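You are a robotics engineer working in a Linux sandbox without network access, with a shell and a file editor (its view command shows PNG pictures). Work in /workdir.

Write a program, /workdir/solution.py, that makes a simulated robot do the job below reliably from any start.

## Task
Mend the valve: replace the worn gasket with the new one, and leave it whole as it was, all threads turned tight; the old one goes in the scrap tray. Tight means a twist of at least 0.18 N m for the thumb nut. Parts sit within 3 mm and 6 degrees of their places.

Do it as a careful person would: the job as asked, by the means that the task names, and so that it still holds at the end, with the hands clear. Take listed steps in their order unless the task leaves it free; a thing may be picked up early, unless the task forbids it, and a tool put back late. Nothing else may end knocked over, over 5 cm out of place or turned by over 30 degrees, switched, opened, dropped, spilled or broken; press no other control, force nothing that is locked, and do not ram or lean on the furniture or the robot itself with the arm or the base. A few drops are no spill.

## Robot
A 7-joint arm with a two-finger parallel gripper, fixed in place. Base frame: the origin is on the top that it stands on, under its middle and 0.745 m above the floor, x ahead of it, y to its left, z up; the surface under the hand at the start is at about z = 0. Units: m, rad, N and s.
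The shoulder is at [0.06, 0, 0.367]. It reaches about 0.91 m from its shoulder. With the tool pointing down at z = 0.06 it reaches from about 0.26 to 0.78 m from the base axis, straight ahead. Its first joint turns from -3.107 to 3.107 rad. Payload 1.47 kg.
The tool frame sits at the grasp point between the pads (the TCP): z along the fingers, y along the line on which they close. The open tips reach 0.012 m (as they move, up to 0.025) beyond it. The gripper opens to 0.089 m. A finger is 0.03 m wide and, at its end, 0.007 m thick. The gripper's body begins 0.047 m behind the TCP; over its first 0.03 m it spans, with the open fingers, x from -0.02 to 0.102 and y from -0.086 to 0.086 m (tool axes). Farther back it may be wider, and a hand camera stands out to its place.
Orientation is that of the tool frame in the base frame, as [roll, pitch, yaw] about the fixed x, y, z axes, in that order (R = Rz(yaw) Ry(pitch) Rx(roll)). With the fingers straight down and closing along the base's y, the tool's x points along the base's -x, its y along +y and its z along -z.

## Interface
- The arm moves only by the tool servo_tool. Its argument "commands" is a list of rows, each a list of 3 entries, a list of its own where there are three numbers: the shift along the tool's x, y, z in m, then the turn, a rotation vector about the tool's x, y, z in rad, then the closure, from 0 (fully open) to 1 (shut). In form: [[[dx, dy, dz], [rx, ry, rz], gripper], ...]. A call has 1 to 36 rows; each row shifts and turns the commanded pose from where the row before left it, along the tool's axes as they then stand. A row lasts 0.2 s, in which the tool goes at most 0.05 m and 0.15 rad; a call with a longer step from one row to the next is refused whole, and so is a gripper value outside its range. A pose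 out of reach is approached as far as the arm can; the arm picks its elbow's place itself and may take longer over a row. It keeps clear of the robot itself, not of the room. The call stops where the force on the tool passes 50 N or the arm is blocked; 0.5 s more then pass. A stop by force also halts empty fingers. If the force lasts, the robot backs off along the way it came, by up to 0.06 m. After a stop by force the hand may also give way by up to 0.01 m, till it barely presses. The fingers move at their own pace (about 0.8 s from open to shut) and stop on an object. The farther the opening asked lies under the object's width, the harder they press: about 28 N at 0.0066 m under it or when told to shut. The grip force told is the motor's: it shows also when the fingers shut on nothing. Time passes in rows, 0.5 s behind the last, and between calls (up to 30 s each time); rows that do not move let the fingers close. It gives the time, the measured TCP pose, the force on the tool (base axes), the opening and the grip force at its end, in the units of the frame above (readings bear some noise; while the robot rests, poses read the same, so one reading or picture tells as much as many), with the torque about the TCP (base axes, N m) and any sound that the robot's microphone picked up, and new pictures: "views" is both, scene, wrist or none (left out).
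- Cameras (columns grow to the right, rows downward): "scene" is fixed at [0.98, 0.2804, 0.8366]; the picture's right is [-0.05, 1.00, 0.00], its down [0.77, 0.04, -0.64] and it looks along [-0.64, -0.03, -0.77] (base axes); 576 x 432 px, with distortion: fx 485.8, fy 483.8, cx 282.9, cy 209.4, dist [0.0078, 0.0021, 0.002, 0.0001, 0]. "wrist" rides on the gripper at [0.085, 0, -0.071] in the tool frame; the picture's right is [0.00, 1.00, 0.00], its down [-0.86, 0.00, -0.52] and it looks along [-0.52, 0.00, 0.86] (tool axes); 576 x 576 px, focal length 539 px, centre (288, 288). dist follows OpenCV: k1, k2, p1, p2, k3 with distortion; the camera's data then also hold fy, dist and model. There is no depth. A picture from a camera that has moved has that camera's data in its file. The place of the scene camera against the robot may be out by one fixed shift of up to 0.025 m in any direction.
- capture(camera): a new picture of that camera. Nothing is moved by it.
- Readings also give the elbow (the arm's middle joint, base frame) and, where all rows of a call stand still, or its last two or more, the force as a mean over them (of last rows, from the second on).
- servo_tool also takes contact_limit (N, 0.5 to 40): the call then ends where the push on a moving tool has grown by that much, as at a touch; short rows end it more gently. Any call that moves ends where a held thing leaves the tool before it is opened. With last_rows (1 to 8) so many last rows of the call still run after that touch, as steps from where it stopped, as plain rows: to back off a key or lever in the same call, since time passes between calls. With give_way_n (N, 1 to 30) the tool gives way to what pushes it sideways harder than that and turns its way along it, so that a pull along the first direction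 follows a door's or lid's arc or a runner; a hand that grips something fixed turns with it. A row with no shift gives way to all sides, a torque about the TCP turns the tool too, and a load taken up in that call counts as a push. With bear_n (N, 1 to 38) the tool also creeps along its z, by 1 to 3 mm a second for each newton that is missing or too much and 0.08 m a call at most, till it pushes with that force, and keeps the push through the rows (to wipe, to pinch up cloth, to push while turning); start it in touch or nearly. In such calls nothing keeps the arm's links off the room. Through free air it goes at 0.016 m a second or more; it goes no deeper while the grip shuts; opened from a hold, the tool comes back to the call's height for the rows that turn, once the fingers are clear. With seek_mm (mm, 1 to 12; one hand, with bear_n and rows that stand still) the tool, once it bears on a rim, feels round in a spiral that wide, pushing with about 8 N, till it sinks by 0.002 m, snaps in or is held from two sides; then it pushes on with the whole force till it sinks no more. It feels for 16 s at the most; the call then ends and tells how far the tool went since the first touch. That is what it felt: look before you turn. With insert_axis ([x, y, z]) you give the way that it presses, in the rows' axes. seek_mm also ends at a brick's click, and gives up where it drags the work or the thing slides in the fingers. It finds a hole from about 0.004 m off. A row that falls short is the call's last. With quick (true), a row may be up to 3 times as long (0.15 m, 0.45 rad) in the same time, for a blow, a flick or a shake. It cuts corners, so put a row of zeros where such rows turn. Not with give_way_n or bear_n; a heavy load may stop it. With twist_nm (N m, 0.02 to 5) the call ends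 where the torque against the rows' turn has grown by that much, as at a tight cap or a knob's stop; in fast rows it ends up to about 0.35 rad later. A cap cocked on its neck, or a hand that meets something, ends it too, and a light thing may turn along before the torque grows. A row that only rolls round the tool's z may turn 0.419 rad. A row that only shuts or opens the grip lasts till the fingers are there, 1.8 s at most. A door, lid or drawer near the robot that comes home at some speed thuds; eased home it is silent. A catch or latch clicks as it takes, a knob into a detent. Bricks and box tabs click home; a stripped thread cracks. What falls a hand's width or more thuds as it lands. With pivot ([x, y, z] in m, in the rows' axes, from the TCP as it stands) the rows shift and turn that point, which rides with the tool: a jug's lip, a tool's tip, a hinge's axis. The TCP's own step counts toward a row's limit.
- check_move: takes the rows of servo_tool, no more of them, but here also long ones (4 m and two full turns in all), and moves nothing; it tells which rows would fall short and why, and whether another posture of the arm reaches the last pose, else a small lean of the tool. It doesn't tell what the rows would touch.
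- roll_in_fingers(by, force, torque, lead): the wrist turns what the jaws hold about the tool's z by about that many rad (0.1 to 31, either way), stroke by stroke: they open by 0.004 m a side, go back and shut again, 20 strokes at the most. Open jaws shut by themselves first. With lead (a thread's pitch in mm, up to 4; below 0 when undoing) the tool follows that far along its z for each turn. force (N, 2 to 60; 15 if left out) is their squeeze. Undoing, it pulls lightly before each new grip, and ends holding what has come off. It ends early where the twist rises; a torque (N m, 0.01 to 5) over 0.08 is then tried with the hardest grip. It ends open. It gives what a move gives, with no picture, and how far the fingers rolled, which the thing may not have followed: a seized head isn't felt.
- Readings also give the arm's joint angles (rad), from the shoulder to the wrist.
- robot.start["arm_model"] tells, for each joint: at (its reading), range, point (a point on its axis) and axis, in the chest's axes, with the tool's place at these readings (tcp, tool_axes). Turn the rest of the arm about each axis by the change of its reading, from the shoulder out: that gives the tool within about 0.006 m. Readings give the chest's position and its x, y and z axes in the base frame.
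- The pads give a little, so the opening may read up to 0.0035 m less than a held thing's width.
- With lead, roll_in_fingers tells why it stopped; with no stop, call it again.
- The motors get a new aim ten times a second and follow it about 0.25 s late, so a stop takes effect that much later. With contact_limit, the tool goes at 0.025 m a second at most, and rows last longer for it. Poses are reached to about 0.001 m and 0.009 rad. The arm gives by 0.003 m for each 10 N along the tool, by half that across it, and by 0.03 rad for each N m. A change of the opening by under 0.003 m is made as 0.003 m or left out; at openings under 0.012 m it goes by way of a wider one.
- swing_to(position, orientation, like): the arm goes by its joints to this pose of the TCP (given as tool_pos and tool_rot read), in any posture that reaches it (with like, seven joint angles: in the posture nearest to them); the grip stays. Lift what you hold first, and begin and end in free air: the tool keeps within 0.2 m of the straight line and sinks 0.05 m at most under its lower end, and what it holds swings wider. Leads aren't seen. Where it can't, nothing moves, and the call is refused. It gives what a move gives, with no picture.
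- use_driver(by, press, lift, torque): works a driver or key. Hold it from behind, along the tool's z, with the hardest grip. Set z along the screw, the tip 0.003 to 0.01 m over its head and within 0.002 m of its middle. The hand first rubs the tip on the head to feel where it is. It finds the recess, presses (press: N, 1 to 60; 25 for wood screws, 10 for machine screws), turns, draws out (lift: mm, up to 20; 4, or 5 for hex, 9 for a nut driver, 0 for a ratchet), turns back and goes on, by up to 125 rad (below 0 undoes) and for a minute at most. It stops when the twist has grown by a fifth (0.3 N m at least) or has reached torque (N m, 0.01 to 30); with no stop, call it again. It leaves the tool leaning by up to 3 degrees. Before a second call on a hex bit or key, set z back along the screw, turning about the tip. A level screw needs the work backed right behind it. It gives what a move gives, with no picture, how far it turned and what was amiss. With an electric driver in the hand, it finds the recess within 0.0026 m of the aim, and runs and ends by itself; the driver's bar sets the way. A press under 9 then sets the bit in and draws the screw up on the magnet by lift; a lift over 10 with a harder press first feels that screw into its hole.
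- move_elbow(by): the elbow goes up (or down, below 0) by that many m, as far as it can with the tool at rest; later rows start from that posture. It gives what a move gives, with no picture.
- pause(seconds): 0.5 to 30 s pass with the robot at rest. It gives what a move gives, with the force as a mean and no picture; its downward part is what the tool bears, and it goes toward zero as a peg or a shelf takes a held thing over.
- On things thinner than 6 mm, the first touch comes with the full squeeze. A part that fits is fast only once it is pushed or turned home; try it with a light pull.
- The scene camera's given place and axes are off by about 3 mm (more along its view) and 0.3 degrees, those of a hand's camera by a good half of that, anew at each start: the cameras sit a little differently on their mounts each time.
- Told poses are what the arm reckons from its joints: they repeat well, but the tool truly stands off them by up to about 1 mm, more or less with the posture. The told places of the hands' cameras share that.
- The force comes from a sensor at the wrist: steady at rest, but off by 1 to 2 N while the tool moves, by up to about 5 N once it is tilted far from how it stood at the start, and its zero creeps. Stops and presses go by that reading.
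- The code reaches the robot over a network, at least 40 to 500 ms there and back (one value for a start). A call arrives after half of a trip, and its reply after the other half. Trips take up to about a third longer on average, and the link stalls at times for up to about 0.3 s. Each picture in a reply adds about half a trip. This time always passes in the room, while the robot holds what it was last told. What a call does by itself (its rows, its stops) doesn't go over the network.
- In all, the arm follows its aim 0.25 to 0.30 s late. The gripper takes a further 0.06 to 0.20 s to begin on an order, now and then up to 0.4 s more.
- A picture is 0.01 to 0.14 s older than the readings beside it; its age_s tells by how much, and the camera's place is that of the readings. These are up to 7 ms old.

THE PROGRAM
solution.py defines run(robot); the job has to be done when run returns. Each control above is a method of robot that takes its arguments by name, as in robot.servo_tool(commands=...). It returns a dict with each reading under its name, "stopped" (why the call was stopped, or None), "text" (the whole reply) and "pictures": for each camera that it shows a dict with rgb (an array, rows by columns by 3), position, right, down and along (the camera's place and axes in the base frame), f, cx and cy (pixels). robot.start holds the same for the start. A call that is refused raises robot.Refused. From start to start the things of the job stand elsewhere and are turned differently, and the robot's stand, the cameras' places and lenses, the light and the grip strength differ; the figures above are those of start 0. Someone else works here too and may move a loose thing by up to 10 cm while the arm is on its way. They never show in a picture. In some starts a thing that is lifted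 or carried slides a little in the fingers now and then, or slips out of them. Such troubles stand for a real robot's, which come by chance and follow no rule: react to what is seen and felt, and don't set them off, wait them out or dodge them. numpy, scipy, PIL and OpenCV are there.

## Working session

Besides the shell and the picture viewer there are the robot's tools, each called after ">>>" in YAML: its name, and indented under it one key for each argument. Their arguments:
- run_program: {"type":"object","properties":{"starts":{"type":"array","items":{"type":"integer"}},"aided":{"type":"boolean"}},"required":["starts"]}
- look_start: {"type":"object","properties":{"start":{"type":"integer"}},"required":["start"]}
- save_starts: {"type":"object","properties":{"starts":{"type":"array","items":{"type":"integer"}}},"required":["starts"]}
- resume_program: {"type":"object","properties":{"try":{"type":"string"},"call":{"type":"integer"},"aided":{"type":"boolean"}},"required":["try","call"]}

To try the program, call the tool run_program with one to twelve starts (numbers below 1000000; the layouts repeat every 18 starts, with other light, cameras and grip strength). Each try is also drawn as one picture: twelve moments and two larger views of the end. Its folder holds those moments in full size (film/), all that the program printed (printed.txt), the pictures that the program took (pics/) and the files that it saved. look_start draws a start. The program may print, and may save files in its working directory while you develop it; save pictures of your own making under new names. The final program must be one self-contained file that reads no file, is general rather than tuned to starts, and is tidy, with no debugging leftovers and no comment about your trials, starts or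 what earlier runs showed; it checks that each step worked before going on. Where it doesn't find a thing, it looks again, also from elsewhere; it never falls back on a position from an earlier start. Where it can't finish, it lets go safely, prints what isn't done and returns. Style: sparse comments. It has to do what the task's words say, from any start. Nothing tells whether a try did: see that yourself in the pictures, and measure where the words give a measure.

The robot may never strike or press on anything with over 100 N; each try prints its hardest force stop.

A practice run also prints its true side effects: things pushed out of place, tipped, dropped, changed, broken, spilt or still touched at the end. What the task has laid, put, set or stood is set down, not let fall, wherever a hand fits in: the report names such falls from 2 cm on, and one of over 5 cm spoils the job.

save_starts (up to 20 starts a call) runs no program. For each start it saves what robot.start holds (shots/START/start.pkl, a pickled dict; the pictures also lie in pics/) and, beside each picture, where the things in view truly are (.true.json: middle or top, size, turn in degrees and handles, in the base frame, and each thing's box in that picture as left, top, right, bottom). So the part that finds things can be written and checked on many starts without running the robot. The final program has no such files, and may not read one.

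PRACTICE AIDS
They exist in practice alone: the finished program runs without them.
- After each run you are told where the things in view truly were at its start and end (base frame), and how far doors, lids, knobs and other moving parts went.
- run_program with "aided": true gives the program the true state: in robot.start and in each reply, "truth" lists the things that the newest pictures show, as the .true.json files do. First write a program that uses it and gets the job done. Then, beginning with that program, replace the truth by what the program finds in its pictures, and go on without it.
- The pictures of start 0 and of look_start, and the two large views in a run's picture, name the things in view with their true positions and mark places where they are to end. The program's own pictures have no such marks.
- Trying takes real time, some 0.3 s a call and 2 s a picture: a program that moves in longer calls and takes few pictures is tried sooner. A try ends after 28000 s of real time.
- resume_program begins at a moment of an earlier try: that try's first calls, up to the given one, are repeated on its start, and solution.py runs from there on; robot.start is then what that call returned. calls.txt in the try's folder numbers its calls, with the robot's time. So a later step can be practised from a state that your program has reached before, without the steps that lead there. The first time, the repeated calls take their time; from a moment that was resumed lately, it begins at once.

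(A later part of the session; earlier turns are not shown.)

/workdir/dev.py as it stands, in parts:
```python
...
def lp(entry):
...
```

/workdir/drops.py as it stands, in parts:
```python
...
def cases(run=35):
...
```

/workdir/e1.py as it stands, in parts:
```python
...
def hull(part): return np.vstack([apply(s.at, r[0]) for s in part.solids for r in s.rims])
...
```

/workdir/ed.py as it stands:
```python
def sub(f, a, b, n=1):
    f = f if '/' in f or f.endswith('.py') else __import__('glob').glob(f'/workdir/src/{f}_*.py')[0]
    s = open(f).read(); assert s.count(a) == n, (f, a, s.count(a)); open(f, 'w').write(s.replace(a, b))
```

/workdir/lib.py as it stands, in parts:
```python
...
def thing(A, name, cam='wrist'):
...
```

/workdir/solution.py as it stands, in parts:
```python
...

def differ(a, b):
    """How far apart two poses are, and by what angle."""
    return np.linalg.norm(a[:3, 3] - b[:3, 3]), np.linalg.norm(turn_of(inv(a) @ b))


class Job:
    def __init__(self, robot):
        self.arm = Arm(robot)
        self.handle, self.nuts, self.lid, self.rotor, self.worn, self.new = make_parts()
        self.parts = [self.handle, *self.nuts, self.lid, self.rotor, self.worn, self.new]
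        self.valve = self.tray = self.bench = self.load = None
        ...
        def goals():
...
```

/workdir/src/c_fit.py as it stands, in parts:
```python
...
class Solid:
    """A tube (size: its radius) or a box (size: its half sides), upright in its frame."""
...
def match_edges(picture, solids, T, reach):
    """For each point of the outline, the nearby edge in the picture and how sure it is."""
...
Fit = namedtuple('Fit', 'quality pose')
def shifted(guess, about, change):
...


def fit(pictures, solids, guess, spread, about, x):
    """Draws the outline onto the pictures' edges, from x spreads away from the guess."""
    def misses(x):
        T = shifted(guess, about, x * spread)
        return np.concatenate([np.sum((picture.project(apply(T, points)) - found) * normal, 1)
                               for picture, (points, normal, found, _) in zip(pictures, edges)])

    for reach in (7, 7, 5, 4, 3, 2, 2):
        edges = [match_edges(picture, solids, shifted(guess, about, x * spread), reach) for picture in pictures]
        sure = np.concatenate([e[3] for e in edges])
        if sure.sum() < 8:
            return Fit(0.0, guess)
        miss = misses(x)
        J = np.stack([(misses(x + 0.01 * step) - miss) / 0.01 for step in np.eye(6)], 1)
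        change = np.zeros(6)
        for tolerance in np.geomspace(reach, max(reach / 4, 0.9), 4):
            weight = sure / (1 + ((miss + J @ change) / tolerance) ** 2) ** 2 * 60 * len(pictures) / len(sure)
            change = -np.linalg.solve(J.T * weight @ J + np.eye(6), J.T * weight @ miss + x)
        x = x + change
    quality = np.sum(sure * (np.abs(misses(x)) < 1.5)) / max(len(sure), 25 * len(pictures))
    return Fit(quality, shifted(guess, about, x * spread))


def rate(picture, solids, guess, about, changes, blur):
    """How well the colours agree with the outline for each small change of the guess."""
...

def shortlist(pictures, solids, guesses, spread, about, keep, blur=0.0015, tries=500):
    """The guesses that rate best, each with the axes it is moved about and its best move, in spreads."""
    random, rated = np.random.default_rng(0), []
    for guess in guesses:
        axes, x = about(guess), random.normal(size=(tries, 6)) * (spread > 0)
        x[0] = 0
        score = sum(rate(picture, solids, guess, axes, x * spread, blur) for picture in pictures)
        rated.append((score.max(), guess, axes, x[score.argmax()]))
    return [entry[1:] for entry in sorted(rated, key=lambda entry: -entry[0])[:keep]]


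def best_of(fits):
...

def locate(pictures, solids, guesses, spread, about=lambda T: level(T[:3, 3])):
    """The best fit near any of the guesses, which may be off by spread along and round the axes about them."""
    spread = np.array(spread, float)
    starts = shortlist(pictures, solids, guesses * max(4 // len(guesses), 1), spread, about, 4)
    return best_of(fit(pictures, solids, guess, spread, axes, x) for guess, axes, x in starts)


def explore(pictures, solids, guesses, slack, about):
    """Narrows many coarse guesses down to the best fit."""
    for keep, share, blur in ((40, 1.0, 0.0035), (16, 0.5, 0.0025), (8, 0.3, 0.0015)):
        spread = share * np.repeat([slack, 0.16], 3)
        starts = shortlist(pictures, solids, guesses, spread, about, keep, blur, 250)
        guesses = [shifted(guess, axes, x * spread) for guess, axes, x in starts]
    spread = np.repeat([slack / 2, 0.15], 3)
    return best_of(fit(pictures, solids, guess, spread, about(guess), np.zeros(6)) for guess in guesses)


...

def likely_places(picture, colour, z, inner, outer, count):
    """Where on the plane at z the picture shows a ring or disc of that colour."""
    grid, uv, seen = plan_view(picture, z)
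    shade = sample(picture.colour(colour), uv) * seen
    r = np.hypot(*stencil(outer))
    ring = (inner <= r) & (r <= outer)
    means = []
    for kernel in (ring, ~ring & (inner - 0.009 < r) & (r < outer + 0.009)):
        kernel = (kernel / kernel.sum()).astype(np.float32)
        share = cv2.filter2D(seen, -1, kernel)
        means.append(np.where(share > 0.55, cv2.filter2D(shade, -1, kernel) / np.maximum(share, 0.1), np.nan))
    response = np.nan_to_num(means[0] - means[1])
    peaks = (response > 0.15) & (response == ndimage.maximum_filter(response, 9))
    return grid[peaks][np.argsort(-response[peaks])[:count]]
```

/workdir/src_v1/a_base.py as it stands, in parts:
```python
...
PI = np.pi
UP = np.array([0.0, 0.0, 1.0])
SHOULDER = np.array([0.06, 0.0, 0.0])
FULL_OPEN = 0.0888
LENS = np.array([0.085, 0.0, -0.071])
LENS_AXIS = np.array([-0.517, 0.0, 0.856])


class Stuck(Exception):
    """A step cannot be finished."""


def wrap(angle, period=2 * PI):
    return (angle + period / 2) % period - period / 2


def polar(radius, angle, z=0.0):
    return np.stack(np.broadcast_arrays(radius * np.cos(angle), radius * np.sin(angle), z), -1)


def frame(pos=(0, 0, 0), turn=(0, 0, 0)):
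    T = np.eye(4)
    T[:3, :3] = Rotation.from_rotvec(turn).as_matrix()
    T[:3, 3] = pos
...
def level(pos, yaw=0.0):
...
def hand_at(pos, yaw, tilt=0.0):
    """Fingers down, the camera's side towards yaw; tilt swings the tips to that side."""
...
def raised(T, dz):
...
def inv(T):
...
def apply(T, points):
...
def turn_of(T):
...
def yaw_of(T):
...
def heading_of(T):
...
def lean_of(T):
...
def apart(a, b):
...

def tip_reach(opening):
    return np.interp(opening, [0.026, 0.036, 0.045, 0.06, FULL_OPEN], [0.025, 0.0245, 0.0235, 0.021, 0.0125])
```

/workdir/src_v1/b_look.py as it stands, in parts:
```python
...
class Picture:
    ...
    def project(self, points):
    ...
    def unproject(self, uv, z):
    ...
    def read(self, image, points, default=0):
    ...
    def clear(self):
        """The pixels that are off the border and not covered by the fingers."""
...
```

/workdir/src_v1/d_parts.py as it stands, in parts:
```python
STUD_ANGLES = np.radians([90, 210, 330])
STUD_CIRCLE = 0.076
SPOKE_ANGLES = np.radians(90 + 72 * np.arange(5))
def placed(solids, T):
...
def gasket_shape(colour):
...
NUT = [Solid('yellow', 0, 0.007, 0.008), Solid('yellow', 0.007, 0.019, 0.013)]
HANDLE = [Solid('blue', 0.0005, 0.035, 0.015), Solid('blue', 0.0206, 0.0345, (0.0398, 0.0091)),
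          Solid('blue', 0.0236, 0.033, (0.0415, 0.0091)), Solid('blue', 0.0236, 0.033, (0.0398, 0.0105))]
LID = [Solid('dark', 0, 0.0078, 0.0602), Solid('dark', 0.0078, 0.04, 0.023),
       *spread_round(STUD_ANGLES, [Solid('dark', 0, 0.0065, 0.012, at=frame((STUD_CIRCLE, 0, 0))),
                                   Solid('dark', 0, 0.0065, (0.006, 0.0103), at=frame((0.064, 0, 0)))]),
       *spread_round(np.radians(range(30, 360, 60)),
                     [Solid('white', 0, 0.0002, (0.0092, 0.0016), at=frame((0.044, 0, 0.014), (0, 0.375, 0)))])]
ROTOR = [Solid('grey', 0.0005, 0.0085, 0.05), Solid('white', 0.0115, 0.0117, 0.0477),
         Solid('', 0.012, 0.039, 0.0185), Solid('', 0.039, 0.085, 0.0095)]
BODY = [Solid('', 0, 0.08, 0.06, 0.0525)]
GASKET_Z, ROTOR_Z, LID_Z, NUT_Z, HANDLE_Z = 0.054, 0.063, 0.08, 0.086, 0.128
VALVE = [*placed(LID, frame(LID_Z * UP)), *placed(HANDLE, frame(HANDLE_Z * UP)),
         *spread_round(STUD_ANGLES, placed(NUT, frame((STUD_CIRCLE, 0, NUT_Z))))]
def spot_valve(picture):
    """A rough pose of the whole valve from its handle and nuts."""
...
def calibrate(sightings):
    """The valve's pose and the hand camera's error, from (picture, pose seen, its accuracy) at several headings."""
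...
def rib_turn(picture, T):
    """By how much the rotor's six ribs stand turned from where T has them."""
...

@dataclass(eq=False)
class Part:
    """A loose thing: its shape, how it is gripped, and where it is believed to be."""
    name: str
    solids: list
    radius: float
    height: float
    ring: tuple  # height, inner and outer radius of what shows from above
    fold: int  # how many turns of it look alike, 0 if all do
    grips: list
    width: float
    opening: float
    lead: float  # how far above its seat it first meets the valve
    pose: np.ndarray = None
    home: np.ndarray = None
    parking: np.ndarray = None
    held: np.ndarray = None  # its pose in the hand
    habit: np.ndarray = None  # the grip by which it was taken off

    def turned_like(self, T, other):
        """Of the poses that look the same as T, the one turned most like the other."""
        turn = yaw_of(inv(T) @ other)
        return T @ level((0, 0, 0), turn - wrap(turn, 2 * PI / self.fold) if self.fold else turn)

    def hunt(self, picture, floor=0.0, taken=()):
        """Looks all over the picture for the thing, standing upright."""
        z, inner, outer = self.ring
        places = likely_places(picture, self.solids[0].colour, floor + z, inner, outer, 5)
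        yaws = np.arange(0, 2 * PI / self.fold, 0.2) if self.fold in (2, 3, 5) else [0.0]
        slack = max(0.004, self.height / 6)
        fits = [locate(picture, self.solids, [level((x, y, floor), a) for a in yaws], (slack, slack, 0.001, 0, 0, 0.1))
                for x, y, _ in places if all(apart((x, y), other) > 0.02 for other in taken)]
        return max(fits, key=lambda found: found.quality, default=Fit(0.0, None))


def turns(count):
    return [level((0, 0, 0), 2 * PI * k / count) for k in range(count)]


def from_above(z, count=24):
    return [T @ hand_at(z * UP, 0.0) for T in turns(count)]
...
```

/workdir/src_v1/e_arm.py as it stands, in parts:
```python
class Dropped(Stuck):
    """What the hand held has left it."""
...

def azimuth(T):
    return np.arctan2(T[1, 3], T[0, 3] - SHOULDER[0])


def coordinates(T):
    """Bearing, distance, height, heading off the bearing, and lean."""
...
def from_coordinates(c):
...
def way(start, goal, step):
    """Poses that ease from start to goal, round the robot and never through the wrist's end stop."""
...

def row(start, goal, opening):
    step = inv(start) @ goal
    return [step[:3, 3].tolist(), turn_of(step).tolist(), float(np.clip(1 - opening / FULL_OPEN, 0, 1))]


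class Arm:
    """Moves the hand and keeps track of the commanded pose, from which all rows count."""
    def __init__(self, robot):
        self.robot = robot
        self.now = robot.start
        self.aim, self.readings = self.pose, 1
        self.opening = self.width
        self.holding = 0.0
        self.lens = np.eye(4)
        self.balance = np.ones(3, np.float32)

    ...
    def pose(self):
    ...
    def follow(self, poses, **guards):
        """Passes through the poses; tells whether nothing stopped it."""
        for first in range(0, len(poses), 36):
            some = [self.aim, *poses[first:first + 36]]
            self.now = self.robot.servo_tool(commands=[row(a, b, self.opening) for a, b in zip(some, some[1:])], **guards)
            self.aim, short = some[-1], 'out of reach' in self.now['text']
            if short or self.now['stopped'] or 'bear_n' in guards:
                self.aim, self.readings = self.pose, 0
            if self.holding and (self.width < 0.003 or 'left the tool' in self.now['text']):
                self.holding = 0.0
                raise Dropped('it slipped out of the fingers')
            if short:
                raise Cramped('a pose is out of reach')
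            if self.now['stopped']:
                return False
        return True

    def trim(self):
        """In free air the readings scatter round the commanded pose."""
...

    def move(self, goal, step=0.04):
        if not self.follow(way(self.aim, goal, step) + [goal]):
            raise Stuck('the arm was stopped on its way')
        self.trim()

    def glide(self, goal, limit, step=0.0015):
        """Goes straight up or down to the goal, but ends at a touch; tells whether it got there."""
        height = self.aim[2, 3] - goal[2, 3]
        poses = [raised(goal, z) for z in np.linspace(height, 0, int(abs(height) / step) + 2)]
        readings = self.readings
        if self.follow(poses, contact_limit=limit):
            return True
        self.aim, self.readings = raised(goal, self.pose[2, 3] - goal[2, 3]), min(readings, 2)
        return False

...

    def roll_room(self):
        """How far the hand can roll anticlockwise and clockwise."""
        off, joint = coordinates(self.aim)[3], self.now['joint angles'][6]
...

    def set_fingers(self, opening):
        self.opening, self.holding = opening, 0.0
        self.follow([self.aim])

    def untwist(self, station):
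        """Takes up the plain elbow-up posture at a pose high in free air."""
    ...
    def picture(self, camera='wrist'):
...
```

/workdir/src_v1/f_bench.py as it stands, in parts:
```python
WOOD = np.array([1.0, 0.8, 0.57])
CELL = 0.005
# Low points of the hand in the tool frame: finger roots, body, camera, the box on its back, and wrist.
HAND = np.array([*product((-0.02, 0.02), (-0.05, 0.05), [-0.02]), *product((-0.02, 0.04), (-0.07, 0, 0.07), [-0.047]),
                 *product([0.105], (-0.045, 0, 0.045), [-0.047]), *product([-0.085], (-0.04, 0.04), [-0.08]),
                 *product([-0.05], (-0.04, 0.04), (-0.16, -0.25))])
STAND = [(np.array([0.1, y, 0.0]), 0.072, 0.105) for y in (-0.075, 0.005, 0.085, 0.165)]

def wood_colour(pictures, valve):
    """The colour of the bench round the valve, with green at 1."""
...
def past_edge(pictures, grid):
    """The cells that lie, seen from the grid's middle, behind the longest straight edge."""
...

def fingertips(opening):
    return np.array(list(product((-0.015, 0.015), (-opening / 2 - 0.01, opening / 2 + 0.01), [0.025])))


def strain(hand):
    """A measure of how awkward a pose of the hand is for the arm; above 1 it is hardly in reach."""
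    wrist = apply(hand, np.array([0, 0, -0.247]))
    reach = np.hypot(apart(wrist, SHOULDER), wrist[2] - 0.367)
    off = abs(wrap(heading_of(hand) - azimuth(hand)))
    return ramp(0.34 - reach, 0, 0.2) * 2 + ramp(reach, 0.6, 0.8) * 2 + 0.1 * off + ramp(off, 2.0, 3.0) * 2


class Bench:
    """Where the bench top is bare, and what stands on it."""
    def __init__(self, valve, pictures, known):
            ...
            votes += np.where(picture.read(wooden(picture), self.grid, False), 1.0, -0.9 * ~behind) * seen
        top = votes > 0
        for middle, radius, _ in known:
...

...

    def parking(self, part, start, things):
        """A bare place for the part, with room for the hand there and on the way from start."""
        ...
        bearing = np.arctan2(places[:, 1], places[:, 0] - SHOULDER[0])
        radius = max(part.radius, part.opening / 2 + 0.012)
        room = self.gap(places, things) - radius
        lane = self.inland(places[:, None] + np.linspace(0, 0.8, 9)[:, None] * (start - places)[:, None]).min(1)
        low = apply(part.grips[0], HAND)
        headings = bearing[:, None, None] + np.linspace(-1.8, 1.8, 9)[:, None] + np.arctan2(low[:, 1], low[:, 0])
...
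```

```bash
cd /workdir && python3 - <<'EOF'
from ed import sub
s = open('src/d_parts.py').read()
a = s.index('@dataclass(eq=False)')
s = s[:a] + '''@dataclass(eq=False)
class Part:
    """A loose thing: its shape, how it is gripped, and where it is believed to be."""
    name: str
    solids: list
    ring: tuple  # height, inner and outer radius of what shows from above
    fold: int  # how many turns of it look alike, 0 if all do
    grips: list
    width: float
    opening: float
    lead: float  # how far above its seat it first meets the valve
    pinch: Pinch = None
    tipped: list = None  # its shape as it shows from any side
    pose: np.ndarray = None
    home: np.ndarray = None
    parking: np.ndarray = None
    held: np.ndarray = None  # its pose in the hand
    habit: np.ndarray = None  # the grip by which it was taken off

    def __post_init__(self):
        self.tipped = self.tipped or self.solids
        self.hull = np.vstack([apply(s.at, points[::3]) for s in self.solids for points, _ in s.rims])
        self.radius, self.height = apart(self.hull.T, (0, 0)).max(), self.hull[:, 2].max()
        self.heart = self.ring[0] * UP

    @property
    def middle(self):
        return apply(self.pose, self.heart)

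    @property
    def upright(self):
        return lean_of(self.pose) < TIPPED

    def bulk(self):
        """(middle, radius, top) of its lower and its upper half."""
        points = apply(self.pose, self.hull)
        upper = points[:, 2] > (points[:, 2].min() + points[:, 2].max()) / 2
        circles = [(cv2.minEnclosingCircle(half[:, :2].astype(np.float32)), half[:, 2].max())
                   for half in (points[upper], points[~upper])]
        return [(np.array([x, y, 0]), radius, top) for ((x, y), radius), top in circles]

    def turned_like(self, T, other):
        """Of the poses that look the same as T, the one turned most like the other."""
        turn = yaw_of(inv(T) @ other)
        return T @ level((0, 0, 0), turn - wrap(turn, 2 * PI / self.fold) if self.fold else turn)

    def yaws(self, step):
        return np.arange(0, 2 * PI / self.fold, step) if self.fold in (2, 3, 5) else [0.0]

    @cached_property
    def attitudes(self):
        """Ways of lying, spread evenly, with the heart at the origin. A gasket has no upside."""
        tilts = np.arccos(np.linspace(1, -1 if self.pinch else 0, 160 if self.pinch else 80))
        return [frame(turn=polar(tilt, 2.4 * k)) @ level(-self.heart, yaw + k)
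                for k, tilt in enumerate(tilts) for yaw in self.yaws(0.45)]

    def make_out(self, pictures, guesses, body):
        """The best fit in any attitude; body is the valve's, which may hide some of it."""
        return explore(pictures, lambda T: self.tipped + placed(BODY, inv(T) @ body), guesses,
                       0.004 + 0.1 * min(self.radius, 0.05), lambda T: level(apply(T, self.heart)))

    def standing(self, picture, floor):
        """Fits at the places where the picture may show it standing on the floor."""
        z, inner, outer = self.ring
        slack = max(0.004, self.height / 6)
        for x, y, _ in likely_places(picture, self.solids[0].colour, floor + z, inner, outer, 5):
            guesses = [level((x, y, floor), yaw) for yaw in self.yaws(0.2)]
            yield locate([picture], lambda T: self.solids, guesses, (slack, slack, 0.001, 0, 0, 0.1))

    def lying(self, picture, valve):
        """Fits at the places where the picture may show it lying anyhow, on the bench or on the valve."""
        depths = [-apply(T, self.hull)[:, 2].min() for T in self.attitudes]
        for place in likely_places(picture, self.solids[0].colour, 0.02, 0, max(self.ring[2], 0.7 * self.radius), 5):
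            uv = picture.project(place)
            floors = [0] + [z for z in (0.055, 0.095) if apart(picture.unproject(uv, z), valve[:3, 3]) < 0.1]
            yield self.make_out([picture], [frame(picture.unproject(uv, floor + depth)) @ T for floor in floors
                                            for T, depth in zip(self.attitudes, depths)], valve)


def turns(count):
    return [level((0, 0, 0), 2 * PI * k / count) for k in range(count)]


def from_above(z, count=24):
    return [T @ hand_at(z * UP, 0.0) for T in turns(count)]


def make_parts():
    """The handle, the nuts, the lid, the rotor, the worn gasket and the new one."""
    corner = hand_at(polar(0.032, SPOKE_ANGLES[0], 0.0022), SPOKE_ANGLES[0] + PI, 0.44)
    by_a_spoke = [T @ corner @ frame((0.015, 0, -0.025)) for T in turns(5)]
    by_the_bar = Pinch([level(0.028 * UP, PI / 2)], 0.083, FULL_OPEN)
    by_the_head = Pinch([frame(0.013 * UP) @ T for T in turns(24)[:12]], 0.025, 0.038)
    by_a_lug = Pinch([T @ level((0, STUD_CIRCLE, 0.003), PI / 2) for T in turns(3)], 0.024, 0.04)
    by_the_stem = Pinch([frame(0.077 * UP)], 0.018, 0.025, 0.032)
    return (Part('handle', HANDLE, (0.028, 0, 0.014), 2, from_above(0.033, 2), 0.03, 0.048, 0.021, by_the_bar),
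            [Part('thumb nut', NUT, (0.013, 0, 0.013), 0, from_above(0.034), 0.025, 0.038, 0.006, by_the_head, NUT + BORE)
             for _ in STUD_ANGLES],
            Part('lid', LID, (0.01, 0, 0.06), 3, from_above(0.05), 0.046, 0.062, 0.05, by_a_lug),
            Part('rotor', ROTOR, (0.01, 0.02, 0.05), 6, from_above(0.087), 0.018, 0.036, 0.018, by_the_stem, SPINDLE),
            *(Part(name, gasket_shape(colour), (0.006, 0.043, 0.05), 5, by_a_spoke, 0.007, 0.016, 0.027)
              for name, colour in (('worn gasket', 'red'), ('new gasket', 'dark'))))
'''
s = s.replace('''BODY = [''', '''BORE = [Solid('dark', z, z + 0.0001, 0.0033) for z in (-0.0001, 0.019)]
SPINDLE = [Solid('grey', 0.0005, 0.0115, 0.05), Solid('grey', 0.0115, 0.085, 0.009)]
BODY = [''')
s = s.replace('''@dataclass(eq=False)''', '''# A hold for turning a thing over: frames whose y is the closing line, and how far the fingers slide on from its end.
Pinch = namedtuple('Pinch', 'frames width opening slide', defaults=[0.0])
TIPPED = 0.72


@dataclass(eq=False)''')
open('src/d_parts.py', 'w').write(s)
s = open('src/c_fit.py').read()
s = s.replace("def fit(pictures, solids, guess, spread, about, x):\n    \"\"\"Draws the outline onto the pictures' edges, from x spreads away from the guess.\"\"\"\n", "def fit(pictures, shape, guess, spread, about, x):\n    \"\"\"Draws the outline onto the pictures' edges, from x spreads away from the guess.\"\"\"\n")
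s = s.replace("        edges = [match_edges(picture, solids, shifted(guess, about, x * spread), reach) for picture in pictures]\n", "        pose = shifted(guess, about, x * spread)\n        edges = [match_edges(picture, shape(pose), pose, reach) for picture in pictures]\n")
s = s.replace("def shortlist(pictures, solids,", "def shortlist(pictures, shape,").replace("rate(picture, solids, guess, axes, x * spread, blur)", "rate(picture, shape(guess), guess, axes, x * spread, blur)")
s = s.replace("def locate(pictures, solids,", "def locate(pictures, shape,").replace("shortlist(pictures, solids,", "shortlist(pictures, shape,").replace("fit(pictures, solids,", "fit(pictures, shape,").replace("def explore(pictures, solids,", "def explore(pictures, shape,")
open('src/c_fit.py', 'w').write(s)
EOF
cat > e2.py <<'EOF'
exec(open('/workdir/drops.py').read().split("if __name__")[0])
C = cases()
P = make_parts(); P = {'handle': P[0], 'thumb nut': P[1][0], 'lid': P[2], 'rotor': P[3], 'worn gasket': P[4]}
for k in range(int(sys.argv[1]), len(C), 2):
    c = C[k]; part = P[c['name']]; t = c['truth'] and c['truth'][0]
    if not t: continue
    p = lp(c['entries'][0]); t0 = time.time()
    def d(f): return '%.2f:%d:%d%s' % (f.quality, np.degrees(lean_of(f.pose)), 1000 * np.linalg.norm(apply(f.pose, part.height / 2 * UP) - t['centre']),
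        'o' if any(n == part.name and np.linalg.norm(T[:3, 3] - f.pose[:3, 3]) < 0.04 for n, T in c['others']) else '')
    print(k, part.name[-6:], t['tilt'], 'px', p.project(np.array(t['centre'])).astype(int), '| S', *[d(f) for f in part.standing(p, 0) if f.quality > 0.3], '| L', *[d(f) for f in part.lying(p, c['valve'])], '%.0fs' % (time.time() - t0), flush=True)
EOF
export OMP_NUM_THREADS=1 OPENBLAS_NUM_THREADS=1; (python3 e2.py 0 > a.txt &  python3 e2.py 1 > b.txt; wait); cat a.txt b.txt | sort -n
```

```text
0 handle 0 px [290 302] | S 0.91:0:2 0.92:0:2 | L 0.94:4:8 0.93:2:3 0.53:8:213 0.33:37:81 0.33:126:89 42s
1 mb nut 52 px [426  68] | S 0.97:0:2 0.58:0:164 0.50:0:316 0.51:0:324 | L 0.98:51:1 0.96:168:158o 0.97:160:271o 0.98:160:272o 5s
2 mb nut 52 px [460 214] | S 0.49:0:3 0.47:0:167 | L 0.63:49:9 0.81:10:173o 2s
3 mb nut 0 px [222 244] | S 1.00:0:1 0.94:0:45o 0.56:0:236o | L 1.00:2:2 0.95:49:46o 0.62:50:242o 0.50:90:192 3s
18 handle 106 px [243 364] | S 0.51:0:4 | L 0.88:45:5 0.46:174:158 0.39:91:123 0.41:92:101 30s
19 mb nut 52 px [110 403] | S 0.40:0:330 0.51:0:333 0.45:0:4 | L 1.00:160:329o 1.00:161:328o 0.68:51:2 4s
20 mb nut 0 px [310 343] | S 0.93:0:1 | L 1.00:5:2 1s
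21 mb nut 0 px [325 327] | S 1.00:0:1 1.00:0:44o | L 1.00:8:49o 1.00:2:2 1s
22 lid 180 px [191 167] | S | L 0.32:111:115 0.87:179:13 0.62:154:14 0.87:177:13 0.35:68:129 44s
23 rotor 21 px [305 367] | S 0.40:0:15 0.36:0:189 | L 0.99:22:5 0.46:164:197 0.67:86:145 0.53:89:35 0.30:105:122 6s
24 gasket 146 px [183 349] | S | L 0.51:33:1 2s
29 handle 106 px [146 347] | S 0.54:0:9 0.36:0:7 | L 1.00:102:1 0.45:111:214 0.40:109:96 21s
30 mb nut 52 px [177 294] | S 0.43:0:246 0.55:0:4 0.43:0:343 0.46:0:257 0.51:0:351 | L 1.00:158:217o 0.75:51:3 0.75:155:263o 1.00:158:217o 0.77:155:266o 6s
32 mb nut 90 px [ 46 209] | S 0.63:0:3 0.44:0:97o | L 0.87:88:2 0.65:63:97o 0.40:51:117 2s
33 lid 0 px [273 370] | S | L 0.47:141:241 0.66:179:35 0.40:140:83 0.53:166:42 0.45:117:139 84s
35 mb nut 90 px [414  60] | S 0.49:0:382 0.49:0:2 0.57:0:236 0.52:0:227 0.46:0:389 | L 0.98:159:315o 0.53:152:16 0.99:164:202o 0.99:163:202o 0.98:158:319o 6s
36 mb nut 0 px [280 334] | S 0.96:0:1 0.52:0:147o 0.48:0:137 0.48:0:128 | L 0.99:3:1 0.70:129:152o 0.76:51:140 0.00:151:237 0.10:75:200 4s
40 handle 0 px [212 456] | S 0.31:0:157 0.45:0:200 0.46:0:201 0.47:0:165 | L 0.93:106:133 0.87:80:3 0.67:88:230 0.46:143:126 37s
41 handle 0 px [221 301] | S 0.94:0:2 0.55:0:9 0.95:0:2 | L 0.96:3:6 0.96:1:3 0.67:19:25 0.56:156:185 26s
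42 mb nut 90 px [415  25] | S 0.39:0:3 | L 0.62:91:12 1s
44 mb nut 90 px [373 326] | S 0.77:0:3 | L 0.83:89:8 1s
45 lid 180 px [289 225] | S | L 0.39:158:165 0.86:179:14 0.86:178:13 0.86:179:13 0.33:137:171 47s
46 rotor 114 px [237 305] | S 0.33:0:275 0.38:0:47 | L 0.53:72:198 0.71:72:239 0.52:37:133 0.85:104:4 0.48:83:129 9s
47 gasket 27 px [288 325] | S | L 0.68:26:2 0.68:26:1 10s
52 mb nut 52 px [ 257 -273] | S 0.52:0:413 | L 0.99:1:387o 1s
55 handle 101 px [299 174] | S 0.50:0:8 0.51:0:9 | L 0.94:83:14 0.43:73:217 0.41:72:221 16s
56 mb nut 180 px [313 458] | S 0.39:0:274 0.90:0:7 0.45:0:282 | L 0.99:159:293o 0.88:164:2 1.00:159:293o 0.43:27:260 4s
58 mb nut 180 px [202 404] | S 0.79:0:4 | L 0.89:11:10 1s
59 lid 0 px [397  74] | S | L 0.61:124:939 0.41:88:914 0.32:169:911 0.24:123:790 0.42:92:865 88s
60 rotor 10 px [251 431] | S 0.37:0:72 | L 0.29:109:319 0.29:99:276 0.65:112:35 0.58:141:36 0.57:60:207 6s
61 rotor 118 px [389 238] | S 0.31:0:288 | L 0.55:68:282 0.59:79:240 0.45:98:242 0.34:34:261 0.32:130:245 7s
62 gasket 159 px [353 279] | S 0.34:0:16 | L 0.64:20:3 0.63:18:8 4s
```

```bash
cd /workdir && cat > e3.py <<'EOF'
exec(open('/workdir/drops.py').read().split("if __name__")[0])
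C = cases()
P = make_parts(); P = {'handle': P[0], 'thumb nut': P[1][0], 'lid': P[2], 'rotor': P[3], 'worn gasket': P[4]}
for k, c in enumerate(C):
    part = P[c['name']]; t = c['truth'] and c['truth'][0]
    if not t or 'nut' in part.name: continue
    for e in c['entries']:
        p = lp(e); out = []
        for col, r in [(part.solids[0].colour, f * part.radius) for f in (1, 0.7, 0.5, 0.3)] + [('red', 0.012)] * (part.name == 'rotor'):
            L = likely_places(p, col, 0.02, 0, r, 30)
            c0 = p.unproject(p.project(np.array(t['centre'])), 0.02)
            d = np.linalg.norm(L - c0, axis=1) if len(L) else np.array([])
            hit = np.nonzero(d < 0.045)[0]
            out.append('%2d/%2d:%2d' % (hit[0], len(L), d[hit[0]] * 1000) if len(hit) else '--/%2d:--' % len(L))
        print(k, part.name[-6:], t['tilt'], *out, end=' || ')
    print()
EOF
python3 e3.py
```

```text
0 handle 0  0/ 3: 6  0/ 9:11  0/ 7: 2  0/10:34 || 0 handle 0  0/ 1: 8  0/ 4:10  0/ 4: 4  0/ 7:25 || 
18 handle 106  0/ 2: 8  0/ 4:12  0/ 6: 2  0/10:31 || 18 handle 106  0/ 3:18  0/ 3:13  0/ 5: 3  0/ 8:29 || 
22 lid 180  0/20:14  1/22:15  1/30:36  0/30: 9 || 22 lid 180  0/ 3:19  1/ 8:22  0/16:25  0/25:16 || 
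23 rotor 21  0/30:30  1/30:36  0/30:43  0/30:31  3/11:13 || 23 rotor 21  0/24:28  1/29:33  0/30:42  1/30:34  3/10:14 || 
24 gasket 146  0/ 1: 3  0/ 1:19 15/17:35  1/ 7:38 || 24 gasket 146 --/ 0:-- --/ 1:-- --/13:--  1/ 2: 3 || 
29 handle 106  0/ 3: 7  0/ 3:13  0/ 4: 1  0/10:32 || 29 handle 106  0/ 1: 7  0/ 1:12  0/ 3: 4  0/ 5:10 || 
33 lid 0  0/15:20  3/21:43  3/30:19  8/30:36 || 33 lid 0  0/12:16  1/14:38  4/20:25 10/29:41 || 
40 handle 0  1/ 3:15  0/ 4:25  1/ 5:34  2/10:34 || 40 handle 0  0/ 2:23  1/ 5:36  2/ 5:20  3/11:27 || 
41 handle 0  0/ 2: 5  0/ 4: 7  0/ 5: 5  0/ 7:24 || 41 handle 0  0/ 1: 3  0/ 4:12  0/ 5: 2  0/ 8:27 || 
45 lid 180  0/13:33  1/22: 5  2/28:23  0/30:16 || 45 lid 180  0/ 1:30  0/ 6: 3  1/10:22  0/19:11 || 
46 rotor 114  3/30:31  3/30:37  8/30:30  1/30:24  1/11:42 || 46 rotor 114  0/15:30  2/22:24  1/28:19  0/30:23  0/ 3:41 || 
47 gasket 27  0/ 2: 9  0/ 5:16  0/ 8:15  0/ 7:31 || 47 gasket 27  0/ 2:15  0/ 6:14  2/ 8:43  0/ 9:42 || 
55 handle 101  0/ 2: 7  0/ 3: 8  0/ 5: 1  0/14:29 || 55 handle 101  0/ 2: 8  0/ 2: 8  0/ 4: 2  0/ 7:29 || 
59 lid 0 --/15:-- --/19:-- --/21:-- 26/27: 5 || 
60 rotor 10  8/30:36  4/30:21  1/30:26  1/30:37  0/ 1:20 || 60 rotor 10  0/26:39  2/28:26  0/29:17  0/30: 2  0/ 2:20 || 
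61 rotor 118 17/30:26 15/30: 9 13/30: 3 15/30: 9  3/14:31 || 61 rotor 118  3/13:22  1/16:23  2/19: 1  1/24: 8  0/ 1:31 || 
62 gasket 159  0/ 2: 0  0/ 2:21  1/ 5:29  0/ 8: 3 || 62 gasket 159  0/ 2: 1  0/ 2:23  0/ 4: 4  0/ 8: 5 || 
```

```bash
cd /workdir && grep -h "tighten" runs/02[89]_*/log.txt | sed 's/.*tighten \(True\|False\).* z \(\S*\) w.*/\1 \2/' | sort | uniq -c | sort -k3 -g | awk '{printf "%s:%s(%s) ", $2,$3,$1}'; echo; python3 puts.py 28 29 2>&1 | cut -c1-220 | head -30; grep -h -A8 "CARRY handle" runs/029_start31/log.txt | tail -3 | cut -c1-200; tail -12 runs/029_start31/log.txt | cut -c1-220
```

```text
True:-0.0009(1) True:-0.0004(1) True:-0.0003(2) True:-0.0002(2) True:-0.0001(4) True:-0.0(3) True:0.0(4) True:0.0001(4) True:0.0002(8) True:0.0003(6) True:0.0004(4) True:0.0005(10) True:0.0006(2) True:0.0007(1) True:0.0009(1) 
('handle', np.False_) [-0.0, 0.0, 0.2, 0.3, 0.4, 0.5, 0.7, 0.7, 0.7, 0.8, 0.8, 0.8, 0.8, 0.8, 0.9, 0.9, 1.0, 1.0, 1.3, 1.3, 1.5]
('thumb nut', np.False_) [-3.8, -0.5, -0.3, -0.3, -0.3, -0.3, -0.2, -0.2, -0.1, -0.1, 0.0, -0.0, 0.1, 0.1, 0.1, 0.1, 0.1, 0.1, 0.1, 0.1, 0.2, 0.2, 0.2, 0.3, 0.3, 0.3, 0.3, 0.4, 0.4, 0.4, 0.4, 0.4, 0.4, 0.4, 0.4, 0.4, 0.5
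('lid', np.False_) [-0.5, -0.3, -0.3, -0.3, -0.2, -0.1, -0.1, -0.1, -0.0, 0.0, 0.1, 0.1, 0.1, 0.2, 0.2, 0.2, 0.2, 0.3, 0.3, 0.7, 0.7]
('rotor', np.False_) [-0.3, -0.3, -0.1, -0.0, 0.1, 0.2, 0.2, 0.3, 0.4, 0.4, 0.4, 0.5, 0.5, 0.7, 0.7, 0.7, 0.9, 0.9, 1.9]
('worn gasket', np.False_) [3.3, 3.4, 3.4, 3.6, 3.6, 3.6, 3.7, 3.9, 3.9, 4.0, 4.0, 4.1, 4.1, 4.2, 4.2, 4.3, 4.6, 5.1]
('new gasket', np.True_) [-0.7, -0.5, -0.5, -0.2, -0.2, -0.1, -0.1, 0.0, 0.1, 0.1, 0.1, 0.1, 0.2, 0.2, 0.3, 0.3, 0.4, 1.2]
('rotor', np.True_) [-0.7, -0.6, -0.5, -0.4, -0.4, -0.3, -0.3, -0.3, -0.3, -0.3, -0.2, -0.1, 0.0, 0.0, 0.3, 0.5, 0.5, 0.6]
('lid', np.True_) [-0.3, -0.2, -0.1, -0.1, 0.0, 0.1, 0.1, 0.1, 0.1, 0.2, 0.2, 0.2, 0.3, 0.3, 0.3, 0.4, 0.5, 0.5]
('thumb nut', np.True_) [5.3, 5.5, 5.6, 5.6, 5.6, 5.7, 5.7, 5.7, 5.7, 5.7, 5.7, 5.7, 5.7, 5.8, 5.8, 5.8, 5.8, 5.9, 5.9, 6.0, 6.0, 6.0, 6.0, 6.1, 6.1, 6.1, 6.1, 6.1, 6.1, 6.1, 6.1, 6.2, 6.2, 6.2, 6.2, 6.3, 6.3, 6.3, 6.3, 
('handle', np.True_) [0.5, 0.7, 0.7, 0.8, 0.9, 0.9, 1.0, 1.1, 1.1, 1.1, 1.1, 1.1, 1.2, 1.2, 1.4, 1.4, 1.7]
handle [-0.17 -0.25  0.51] [0.78 0.65 0.57]
thumb nut [-0.06 -0.21 -0.  ] [0.75 0.84 0.64]
lid [-0.13  0.14  0.1 ] [0.84 0.77 0.27]
rotor [-0.04 -0.04  0.24] [0.87 0.87 0.35]
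worn gasket [-0.21 -0.26 -0.78] [0.85 0.71 0.31]
new gasket [-0.12  0.01 -0.57] [0.69 0.66 0.39]
final twists [0.27, 0.27, 0.28, 0.28, 0.28, 0.28, 0.28, 0.29, 0.29, 0.3, 0.3, 0.3, 0.3, 0.3, 0.3, 0.3, 0.31, 0.31, 0.32, 0.32, 0.33, 0.34, 0.34, 0.34, 0.34, 0.35, 0.36, 0.36, 0.36, 0.36, 0.37, 0.37, 0.37, 0.38, 0.38, 0.3
steps [2, 2, 2, 2, 2, 2, 2, 2, 2, 2, 2, 2, 2, 2, 2, 2, 2, 2, 3, 3, 3, 3, 3, 3, 3, 3, 3, 4, 4, 4, 4, 4, 4, 4, 4, 4, 4, 5, 5, 6, 6, 7, 7, 7, 7, 8, 8, 8, 8, 9, 9, 10, 10]
[]
[-0.9, -0.4, -0.3, -0.3, -0.2, -0.2, -0.1, -0.1, -0.1, -0.1, 0.0, -0.0, -0.0, 0.0, -0.0, 0.0, 0.0, 0.1, 0.1, 0.1, 0.1, 0.2, 0.2, 0.2, 0.2, 0.2, 0.2, 0.2, 0.2, 0.3, 0.3, 0.3, 0.3, 0.3, 0.3, 0.4, 0.4, 0.4, 0.4, 0.5, 0.5, 0
424  880.2   hand handle #79 [0.71, 0.7] chg [0.3, -0.6, 0.2] [0.0, 0.1, 0.3] w 0.03 28.1 | true [0.258, 0.377, 0.174] yaw 45.0 tilt 1 err [0.0, -0.2, 1.0] dyaw 0.6
426  885.8     servo_tool {'contact_limit': 4} z 0.1619 F [-0.7, -0.8, 0.8] T -0.02 w 0.03 [] stopped in row 19: touch; cp now lies on the row's line, as far along as the tool got
426  885.8   put True [257.8, 377.5, 129.5] [-0.4, 1.3, 45.1] home [257.5, 376.9, 128.1] [-0.3, 1.1, 45.2] q [0.483, 0.185, 0.599, 2.386, -0.18, 0.625, 0.438]
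413  867.3     at [ 0.74  0.5   0.11  0.65 -0.  ] [ 0.3   0.51  0.44  2.12 -0.39  0.59 -0.38]
414  867.3   see handle #76 [0.89] shift 0.5 [428.2, 338.1, 0.2] [-0.3, 0.1, 80.0] | true [0.429, 0.339, 0.018] yaw 80.0 tilt 0 err [-0.8, -0.8, -0.3] dyaw 0.0
416  868.9   see handle #77 [0.83] shift 0.3 [428.5, 337.9, 0.2] [-0.3, 0.1, 80.0] | true [0.429, 0.339, 0.018] yaw 80.0 tilt 0 err [-0.6, -1.0, -0.3] dyaw 0.0
419  873.5   hand handle #78 [0.83, 0.81] chg [-0.0, 0.4, 0.6] [-0.0, 0.3, -0.0] w 0.03 28.4 | true [0.428, 0.34, 0.018] yaw 80.0 tilt 0 err [-0.2, -1.4, 0.0] dyaw -0.0
423  880.2     at [ 1.09  0.43  0.19 -0.3  -0.01] [ 0.46  0.1   0.63  2.38 -0.09  0.7   0.37]
424  880.2   hand handle #79 [0.71, 0.7] chg [0.3, -0.6, 0.2] [0.0, 0.1, 0.3] w 0.03 28.1 | true [0.258, 0.377, 0.174] yaw 45.0 tilt 1 err [0.0, -0.2, 1.0] dyaw 0.6
426  885.8     servo_tool {'contact_limit': 4} z 0.1619 F [-0.7, -0.8, 0.8] T -0.02 w 0.03 [] stopped in row 19: touch; cp now lies on the row's line, as far along as the tool got
426  885.8   put True [257.8, 377.5, 129.5] [-0.4, 1.3, 45.1] home [257.5, 376.9, 128.1] [-0.3, 1.1, 45.2] q [0.483, 0.185, 0.599, 2.386, -0.18, 0.625, 0.438]
429  888.6   see handle #80 [0.88] shift 0.5 [257.8, 377.5, 129.0] [-0.4, 1.3, 45.1] | true [0.258, 0.378, 0.146] yaw 45.0 tilt 0 err [-0.0, -0.1, 0.5] dyaw 0.1
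431  893.2     servo_tool {'contact_limit': 3} z 0.1885 F [-1.1, -1.0, 1.2] T 0.0 w 0.0 [] stopped in row 12: touch; cp now lies on the row's line, as far along as the tool got
432  897.8     servo_tool {'bear_n': 38, 'give_way_n': 2} z 0.1868 F [-1.4, -0.8, 36.7] T -0.03 w 0.0 ['heard: snap'] 
434  901.0 END cpu 29
```

```bash
cd /workdir && python3 - <<'EOF'
from ed import sub
# base
sub('a', '''    """A step cannot be finished."""
''', '''    """A step cannot be finished."""


class Lost(Stuck):
    """A part is not where it was thought to be."""


class Blocked(Stuck):
    """The hand cannot get there this way."""


class Cramped(Blocked):
    """The arm cannot get there in its present posture."""
''')
sub('a', '''def tip_reach(opening):''', '''def differ(a, b):
    """How far apart two poses are, and by what angle."""
    return np.linalg.norm(a[:3, 3] - b[:3, 3]), np.linalg.norm(turn_of(inv(a) @ b))


def turns(count):
    return [level((0, 0, 0), 2 * PI * k / count) for k in range(count)]


def tip_reach(opening):''')
open('src/a_base.py', 'a').write('''

def fingertips(opening):
    return np.array(list(product((-0.015, 0.015), (-opening / 2 - 0.01, opening / 2 + 0.01),
                                 [tip_reach(opening - 0.012)])))


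def headroom(hand, opening):
    """How far the hand may sink before it comes too near the bench."""
    return min(apply(hand, fingertips(opening))[:, 2].min() - 0.0015, apply(hand, HAND)[:, 2].min() - 0.008)
''')
sub('f', '''# Low points of the hand in the tool frame: finger roots, body, camera, the box on its back, and wrist.
HAND = np.array([*product((-0.02, 0.02), (-0.05, 0.05), [-0.02]), *product((-0.02, 0.04), (-0.07, 0, 0.07), [-0.047]),
                 *product([0.105], (-0.045, 0, 0.045), [-0.047]), *product([-0.085], (-0.04, 0.04), [-0.08]),
                 *product([-0.05], (-0.04, 0.04), (-0.16, -0.25))])
''', '')
sub('a', '''LENS_AXIS = np.array([-0.517, 0.0, 0.856])
''', '''LENS_AXIS = np.array([-0.517, 0.0, 0.856])
# Low points of the hand in the tool frame: finger roots, body, camera, the box on its back, and wrist.
HAND = np.array([*product((-0.02, 0.02), (-0.05, 0.05), [-0.02]), *product((-0.02, 0.04), (-0.07, 0, 0.07), [-0.047]),
                 *product([0.105], (-0.045, 0, 0.045), [-0.047]), *product([-0.085], (-0.04, 0.04), [-0.08]),
                 *product([-0.05], (-0.04, 0.04), (-0.16, -0.25))])
''')
sub('f', '''def fingertips(opening):
    return np.array(list(product((-0.015, 0.015), (-opening / 2 - 0.01, opening / 2 + 0.01), [0.025])))


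''', '')
# fit
sub('c', '''def likely_places(picture, colour, z, inner, outer, count):
    """Where on the plane at z the picture shows a ring or disc of that colour."""''', '''def likely_places(picture, colour, z, inner, outer):
    """Where on the plane at z the picture shows a ring or disc of that colour, the plainest first."""''')
sub('c', "[np.argsort(-response[peaks])[:count]]", "[np.argsort(-response[peaks])[:30]]")
# parts
s = open('src/d_parts.py').read()
s = s[:s.index('# A hold for turning')] + '''# Poses of the hand or of the pads on a part; slide is how far the fingers come in from beyond its top.
Hold = namedtuple('Hold', 'frames width opening slide', defaults=[0.0])
TIPPED = 0.72


@dataclass(eq=False)
class Part:
    """A loose thing: its shape, how it is gripped, and where it is believed to be."""
    name: str
    solids: list
    ring: tuple  # height, inner and outer radius of what shows from above
    fold: int  # how many turns of it look alike, 0 if all do
    lead: float  # how far above its seat it first meets the valve
    hold: Hold
    pinch: Hold = None  # for turning it over; a gasket has no upside
    tipped: list = None  # its shape as it shows from any side
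    pose: np.ndarray = None
    home: np.ndarray = None
    parking: np.ndarray = None
    held: np.ndarray = None  # its pose in the hand
    habit: np.ndarray = None  # the grip by which it was taken off

    def __post_init__(self):
        self.tipped = self.tipped or self.solids
        self.hull = np.vstack([apply(s.at, points[::3]) for s in self.solids for points, _ in s.rims])
        self.radius, self.height = apart(self.hull.T, (0, 0)).max(), self.hull[:, 2].max()
        self.heart = self.ring[0] * UP

    @property
    def middle(self):
        return apply(self.pose, self.heart)

    @property
    def upright(self):
        return self.pinch is None or lean_of(self.pose) < TIPPED

    def bottom(self, T):
        return apply(T, self.hull)[:, 2].min()

    def bulk(self):
        """(middle, radius, top) of its upper and its lower half."""
        points = apply(self.pose, self.hull).astype(np.float32)
        upper = points[:, 2] > (points[:, 2].min() + points[:, 2].max()) / 2
        return [(*cv2.minEnclosingCircle(half[:, :2].copy()), half[:, 2].max())
                for half in (points[upper], points[~upper])]

    def turned_like(self, T, other):
        """Of the poses that look the same as T, the one turned most like the other."""
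        turn = yaw_of(inv(T) @ other)
        return T @ level((0, 0, 0), turn - wrap(turn, 2 * PI / self.fold) if self.fold else turn)

    def yaws(self, step):
        return np.arange(0, 2 * PI / self.fold, step) if self.fold in (2, 3, 5) else [0.0]

    @cached_property
    def attitudes(self):
        """Ways of lying, spread evenly, with the heart at the origin."""
        tilts = np.arccos(np.linspace(1, -1, 160)[:160 if self.pinch else 80])
        return [frame(turn=polar(tilt, 2.4 * k)) @ level(-self.heart, yaw + k)
                for k, tilt in enumerate(tilts) for yaw in self.yaws(0.45)]

    def make_out(self, pictures, guesses, valve):
        """The best fit in any attitude; the valve may hide some of it."""
        return explore(pictures, lambda T: self.tipped + placed(BODY, inv(T) @ valve), guesses,
                       0.004 + 0.1 * min(self.radius, 0.05), lambda T: level(apply(T, self.heart)))

    def standing(self, picture, choose):
        """Fits where the picture may show it standing on the bench."""
        slack = max(0.004, self.height / 6)
        for x, y, _ in choose(likely_places(picture, self.solids[0].colour, *self.ring)):
            guesses = [level((x, y, 0), yaw) for yaw in self.yaws(0.2)]
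            yield locate([picture], lambda T: self.solids, guesses, (slack, slack, 0.001, 0, 0, 0.1))

    def lying(self, picture, choose, valve):
        """Fits where the picture may show it lying anyhow, on the bench or on the valve."""
        for place in choose(likely_places(picture, self.solids[0].colour, 0.02, 0, self.radius)):
            uv = picture.project(place)
            floors = [0] + [z for z in (0.055, 0.095) if apart(picture.unproject(uv, z), valve[:3, 3]) < 0.1]
            guesses = [frame(picture.unproject(uv, z - self.bottom(T))) @ T for z in floors for T in self.attitudes]
            yield self.make_out([picture], guesses, valve)

    def settled(self, T):
        """The pose without the small errors of lean and height that a fit leaves."""
        if lean_of(T) < max(0.003 / self.radius, 0.05):
            T = level(apply(T, self.heart) - self.heart, yaw_of(T))
        return raised(T, -self.bottom(T)) if self.bottom(T) < 0.003 else T

    def pinches(self):
        """The grips by which it may be turned over as it lies, each with how slight a hold it gives."""
        spin = 0.0 if self.fold in (2, 3) else np.arctan2(self.pose[2, 1], self.pose[2, 0])
        for pads, angle, flip in product(self.pinch.frames, np.arange(36) * PI / 18, turns(2)):
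            between = level((0, 0, 0), spin) @ pads @ frame(turn=(0, angle, 0)) @ flip
            _, roll, down = (self.pose @ between)[2, :3]
            for x, depth in product((-0.009, 0, 0.009), (0, 0.004, 0.008)) if down < -0.6 and abs(roll) < 0.4 else ():
                grip = between @ frame((x, 0, depth - tip_reach(self.pinch.width)))
                across, _, along = apply(inv(grip), self.hull).T
                if np.all((along > -0.042) | (across < -0.026) & (along > -0.074)):
                    yield grip, 30 * abs(x) + 60 * (0.008 - depth) + 2 * abs(roll)

    def layings(self, held):
        """Poses of the hand that set it down at the origin, each with how far it is then from standing."""
        for tilt in np.arange(-0.6, 1.5, 0.06):
            hand = hand_at((0, 0, 0), 0.0, tilt)
            bottom = self.bottom(hand @ held)
            low = min(bottom, headroom(hand, self.pinch.opening))
            x, y, _ = apply(hand @ held, self.heart)
            yield frame((-x, -y, -low)) @ hand, 2 * lean_of(hand @ held) + 100 * (bottom - low)


def from_above(z, count=24):
    return [T @ hand_at(z * UP, 0.0) for T in turns(count)]


def make_parts():
    """The handle, the nuts, the lid, the rotor, the worn gasket and the new one."""
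    corner = hand_at(polar(0.032, SPOKE_ANGLES[0], 0.0022), SPOKE_ANGLES[0] + PI, 0.44)
    by_a_spoke = Hold([T @ corner @ frame((0.015, 0, -0.025)) for T in turns(5)], 0.007, 0.016)
    by_the_bar = Hold([level(0.028 * UP, PI / 2)], 0.083, FULL_OPEN)
    by_the_head = Hold([frame(0.013 * UP) @ T for T in turns(24)[:12]], 0.025, 0.038)
    by_a_lug = Hold([T @ level((0, STUD_CIRCLE, 0.003), PI / 2) for T in turns(3)], 0.024, 0.04)
    by_the_stem = Hold([frame(0.077 * UP)], 0.018, 0.025, 0.032)
    return (Part('handle', HANDLE, (0.028, 0, 0.014), 2, 0.021, Hold(from_above(0.033, 2), 0.03, 0.048), by_the_bar),
            [Part('thumb nut', NUT, (0.013, 0, 0.013), 0, 0.006, Hold(from_above(0.034), 0.025, 0.038), by_the_head,
                  NUT + BORE) for _ in STUD_ANGLES],
            Part('lid', LID, (0.01, 0, 0.06), 3, 0.05, Hold(from_above(0.05), 0.046, 0.062), by_a_lug),
            Part('rotor', ROTOR, (0.01, 0.02, 0.05), 6, 0.018, Hold(from_above(0.087), 0.018, 0.036), by_the_stem,
                 SPINDLE),
            *(Part(name, gasket_shape(colour), (0.006, 0.043, 0.05), 5, 0.027, by_a_spoke)
              for name, colour in (('worn gasket', 'red'), ('new gasket', 'dark'))))
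'''
open('src/d_parts.py', 'w').write(s)
# arm
s = open('src/e_arm.py').read()
s = '\n\n' + s[s.index('def azimuth'):]
open('src/e_arm.py', 'w').write(s)
sub('e', '''def row(start''', '''def line(start, goal, step):
    distance, angle = differ(start, goal)
    shares = np.linspace(0, 1, int(max(distance / step, angle / 0.1)) + 2)[1:]
    return [frame(s * (goal - start)[:3, 3]) @ start @ frame(turn=s * turn_of(inv(start) @ goal)) for s in shares]


def row(start''')
sub('e', '''        self.holding = 0.0
        self.lens''', '''        self.holding = False
        self.replies = ''
        self.lens''')
sub('e', '''            self.now = self.robot.servo_tool(commands=[row(a, b, self.opening) for a, b in zip(some, some[1:])], **guards)
''', '''            rows = [row(a, b, self.opening) for a, b in zip(some, some[1:])]
            try:
                self.now = self.robot.servo_tool(commands=rows, **guards)
            except self.robot.Refused as reason:
                raise Blocked('a move was refused') from reason
            self.replies += self.now['text']
''')
sub('e', '''                self.holding = 0.0
                raise Dropped('it slipped out of the fingers')''', '''                self.holding = False
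                raise Lost('a part slipped out of the fingers')''')
sub('e', "def move(self, goal, step=0.04):", "def move(self, goal, step=0.03):")
sub('e', "raise Stuck('the arm was stopped on its way')", "raise Blocked('the arm was stopped on its way')")
s = open('src/e_arm.py').read()
a, b = s.index('    def glide'), s.index('    def roll_room')
s = s[:a] + '''    def glide(self, goal, limit, step=0.0015, axis=UP):
        """Goes to the goal along the axis, but ends at a touch; tells whether it got there."""
        def abreast(T):
            return frame(axis * (axis @ (T - goal)[:3, 3])) @ goal

        start = abreast(self.aim)
        if max(differ(self.aim, start) / np.array([0.003, 0.03])) > 1:
            self.move(start, 0.005)
        readings = self.readings
        if self.follow([start, *line(start, goal, step)], contact_limit=limit):
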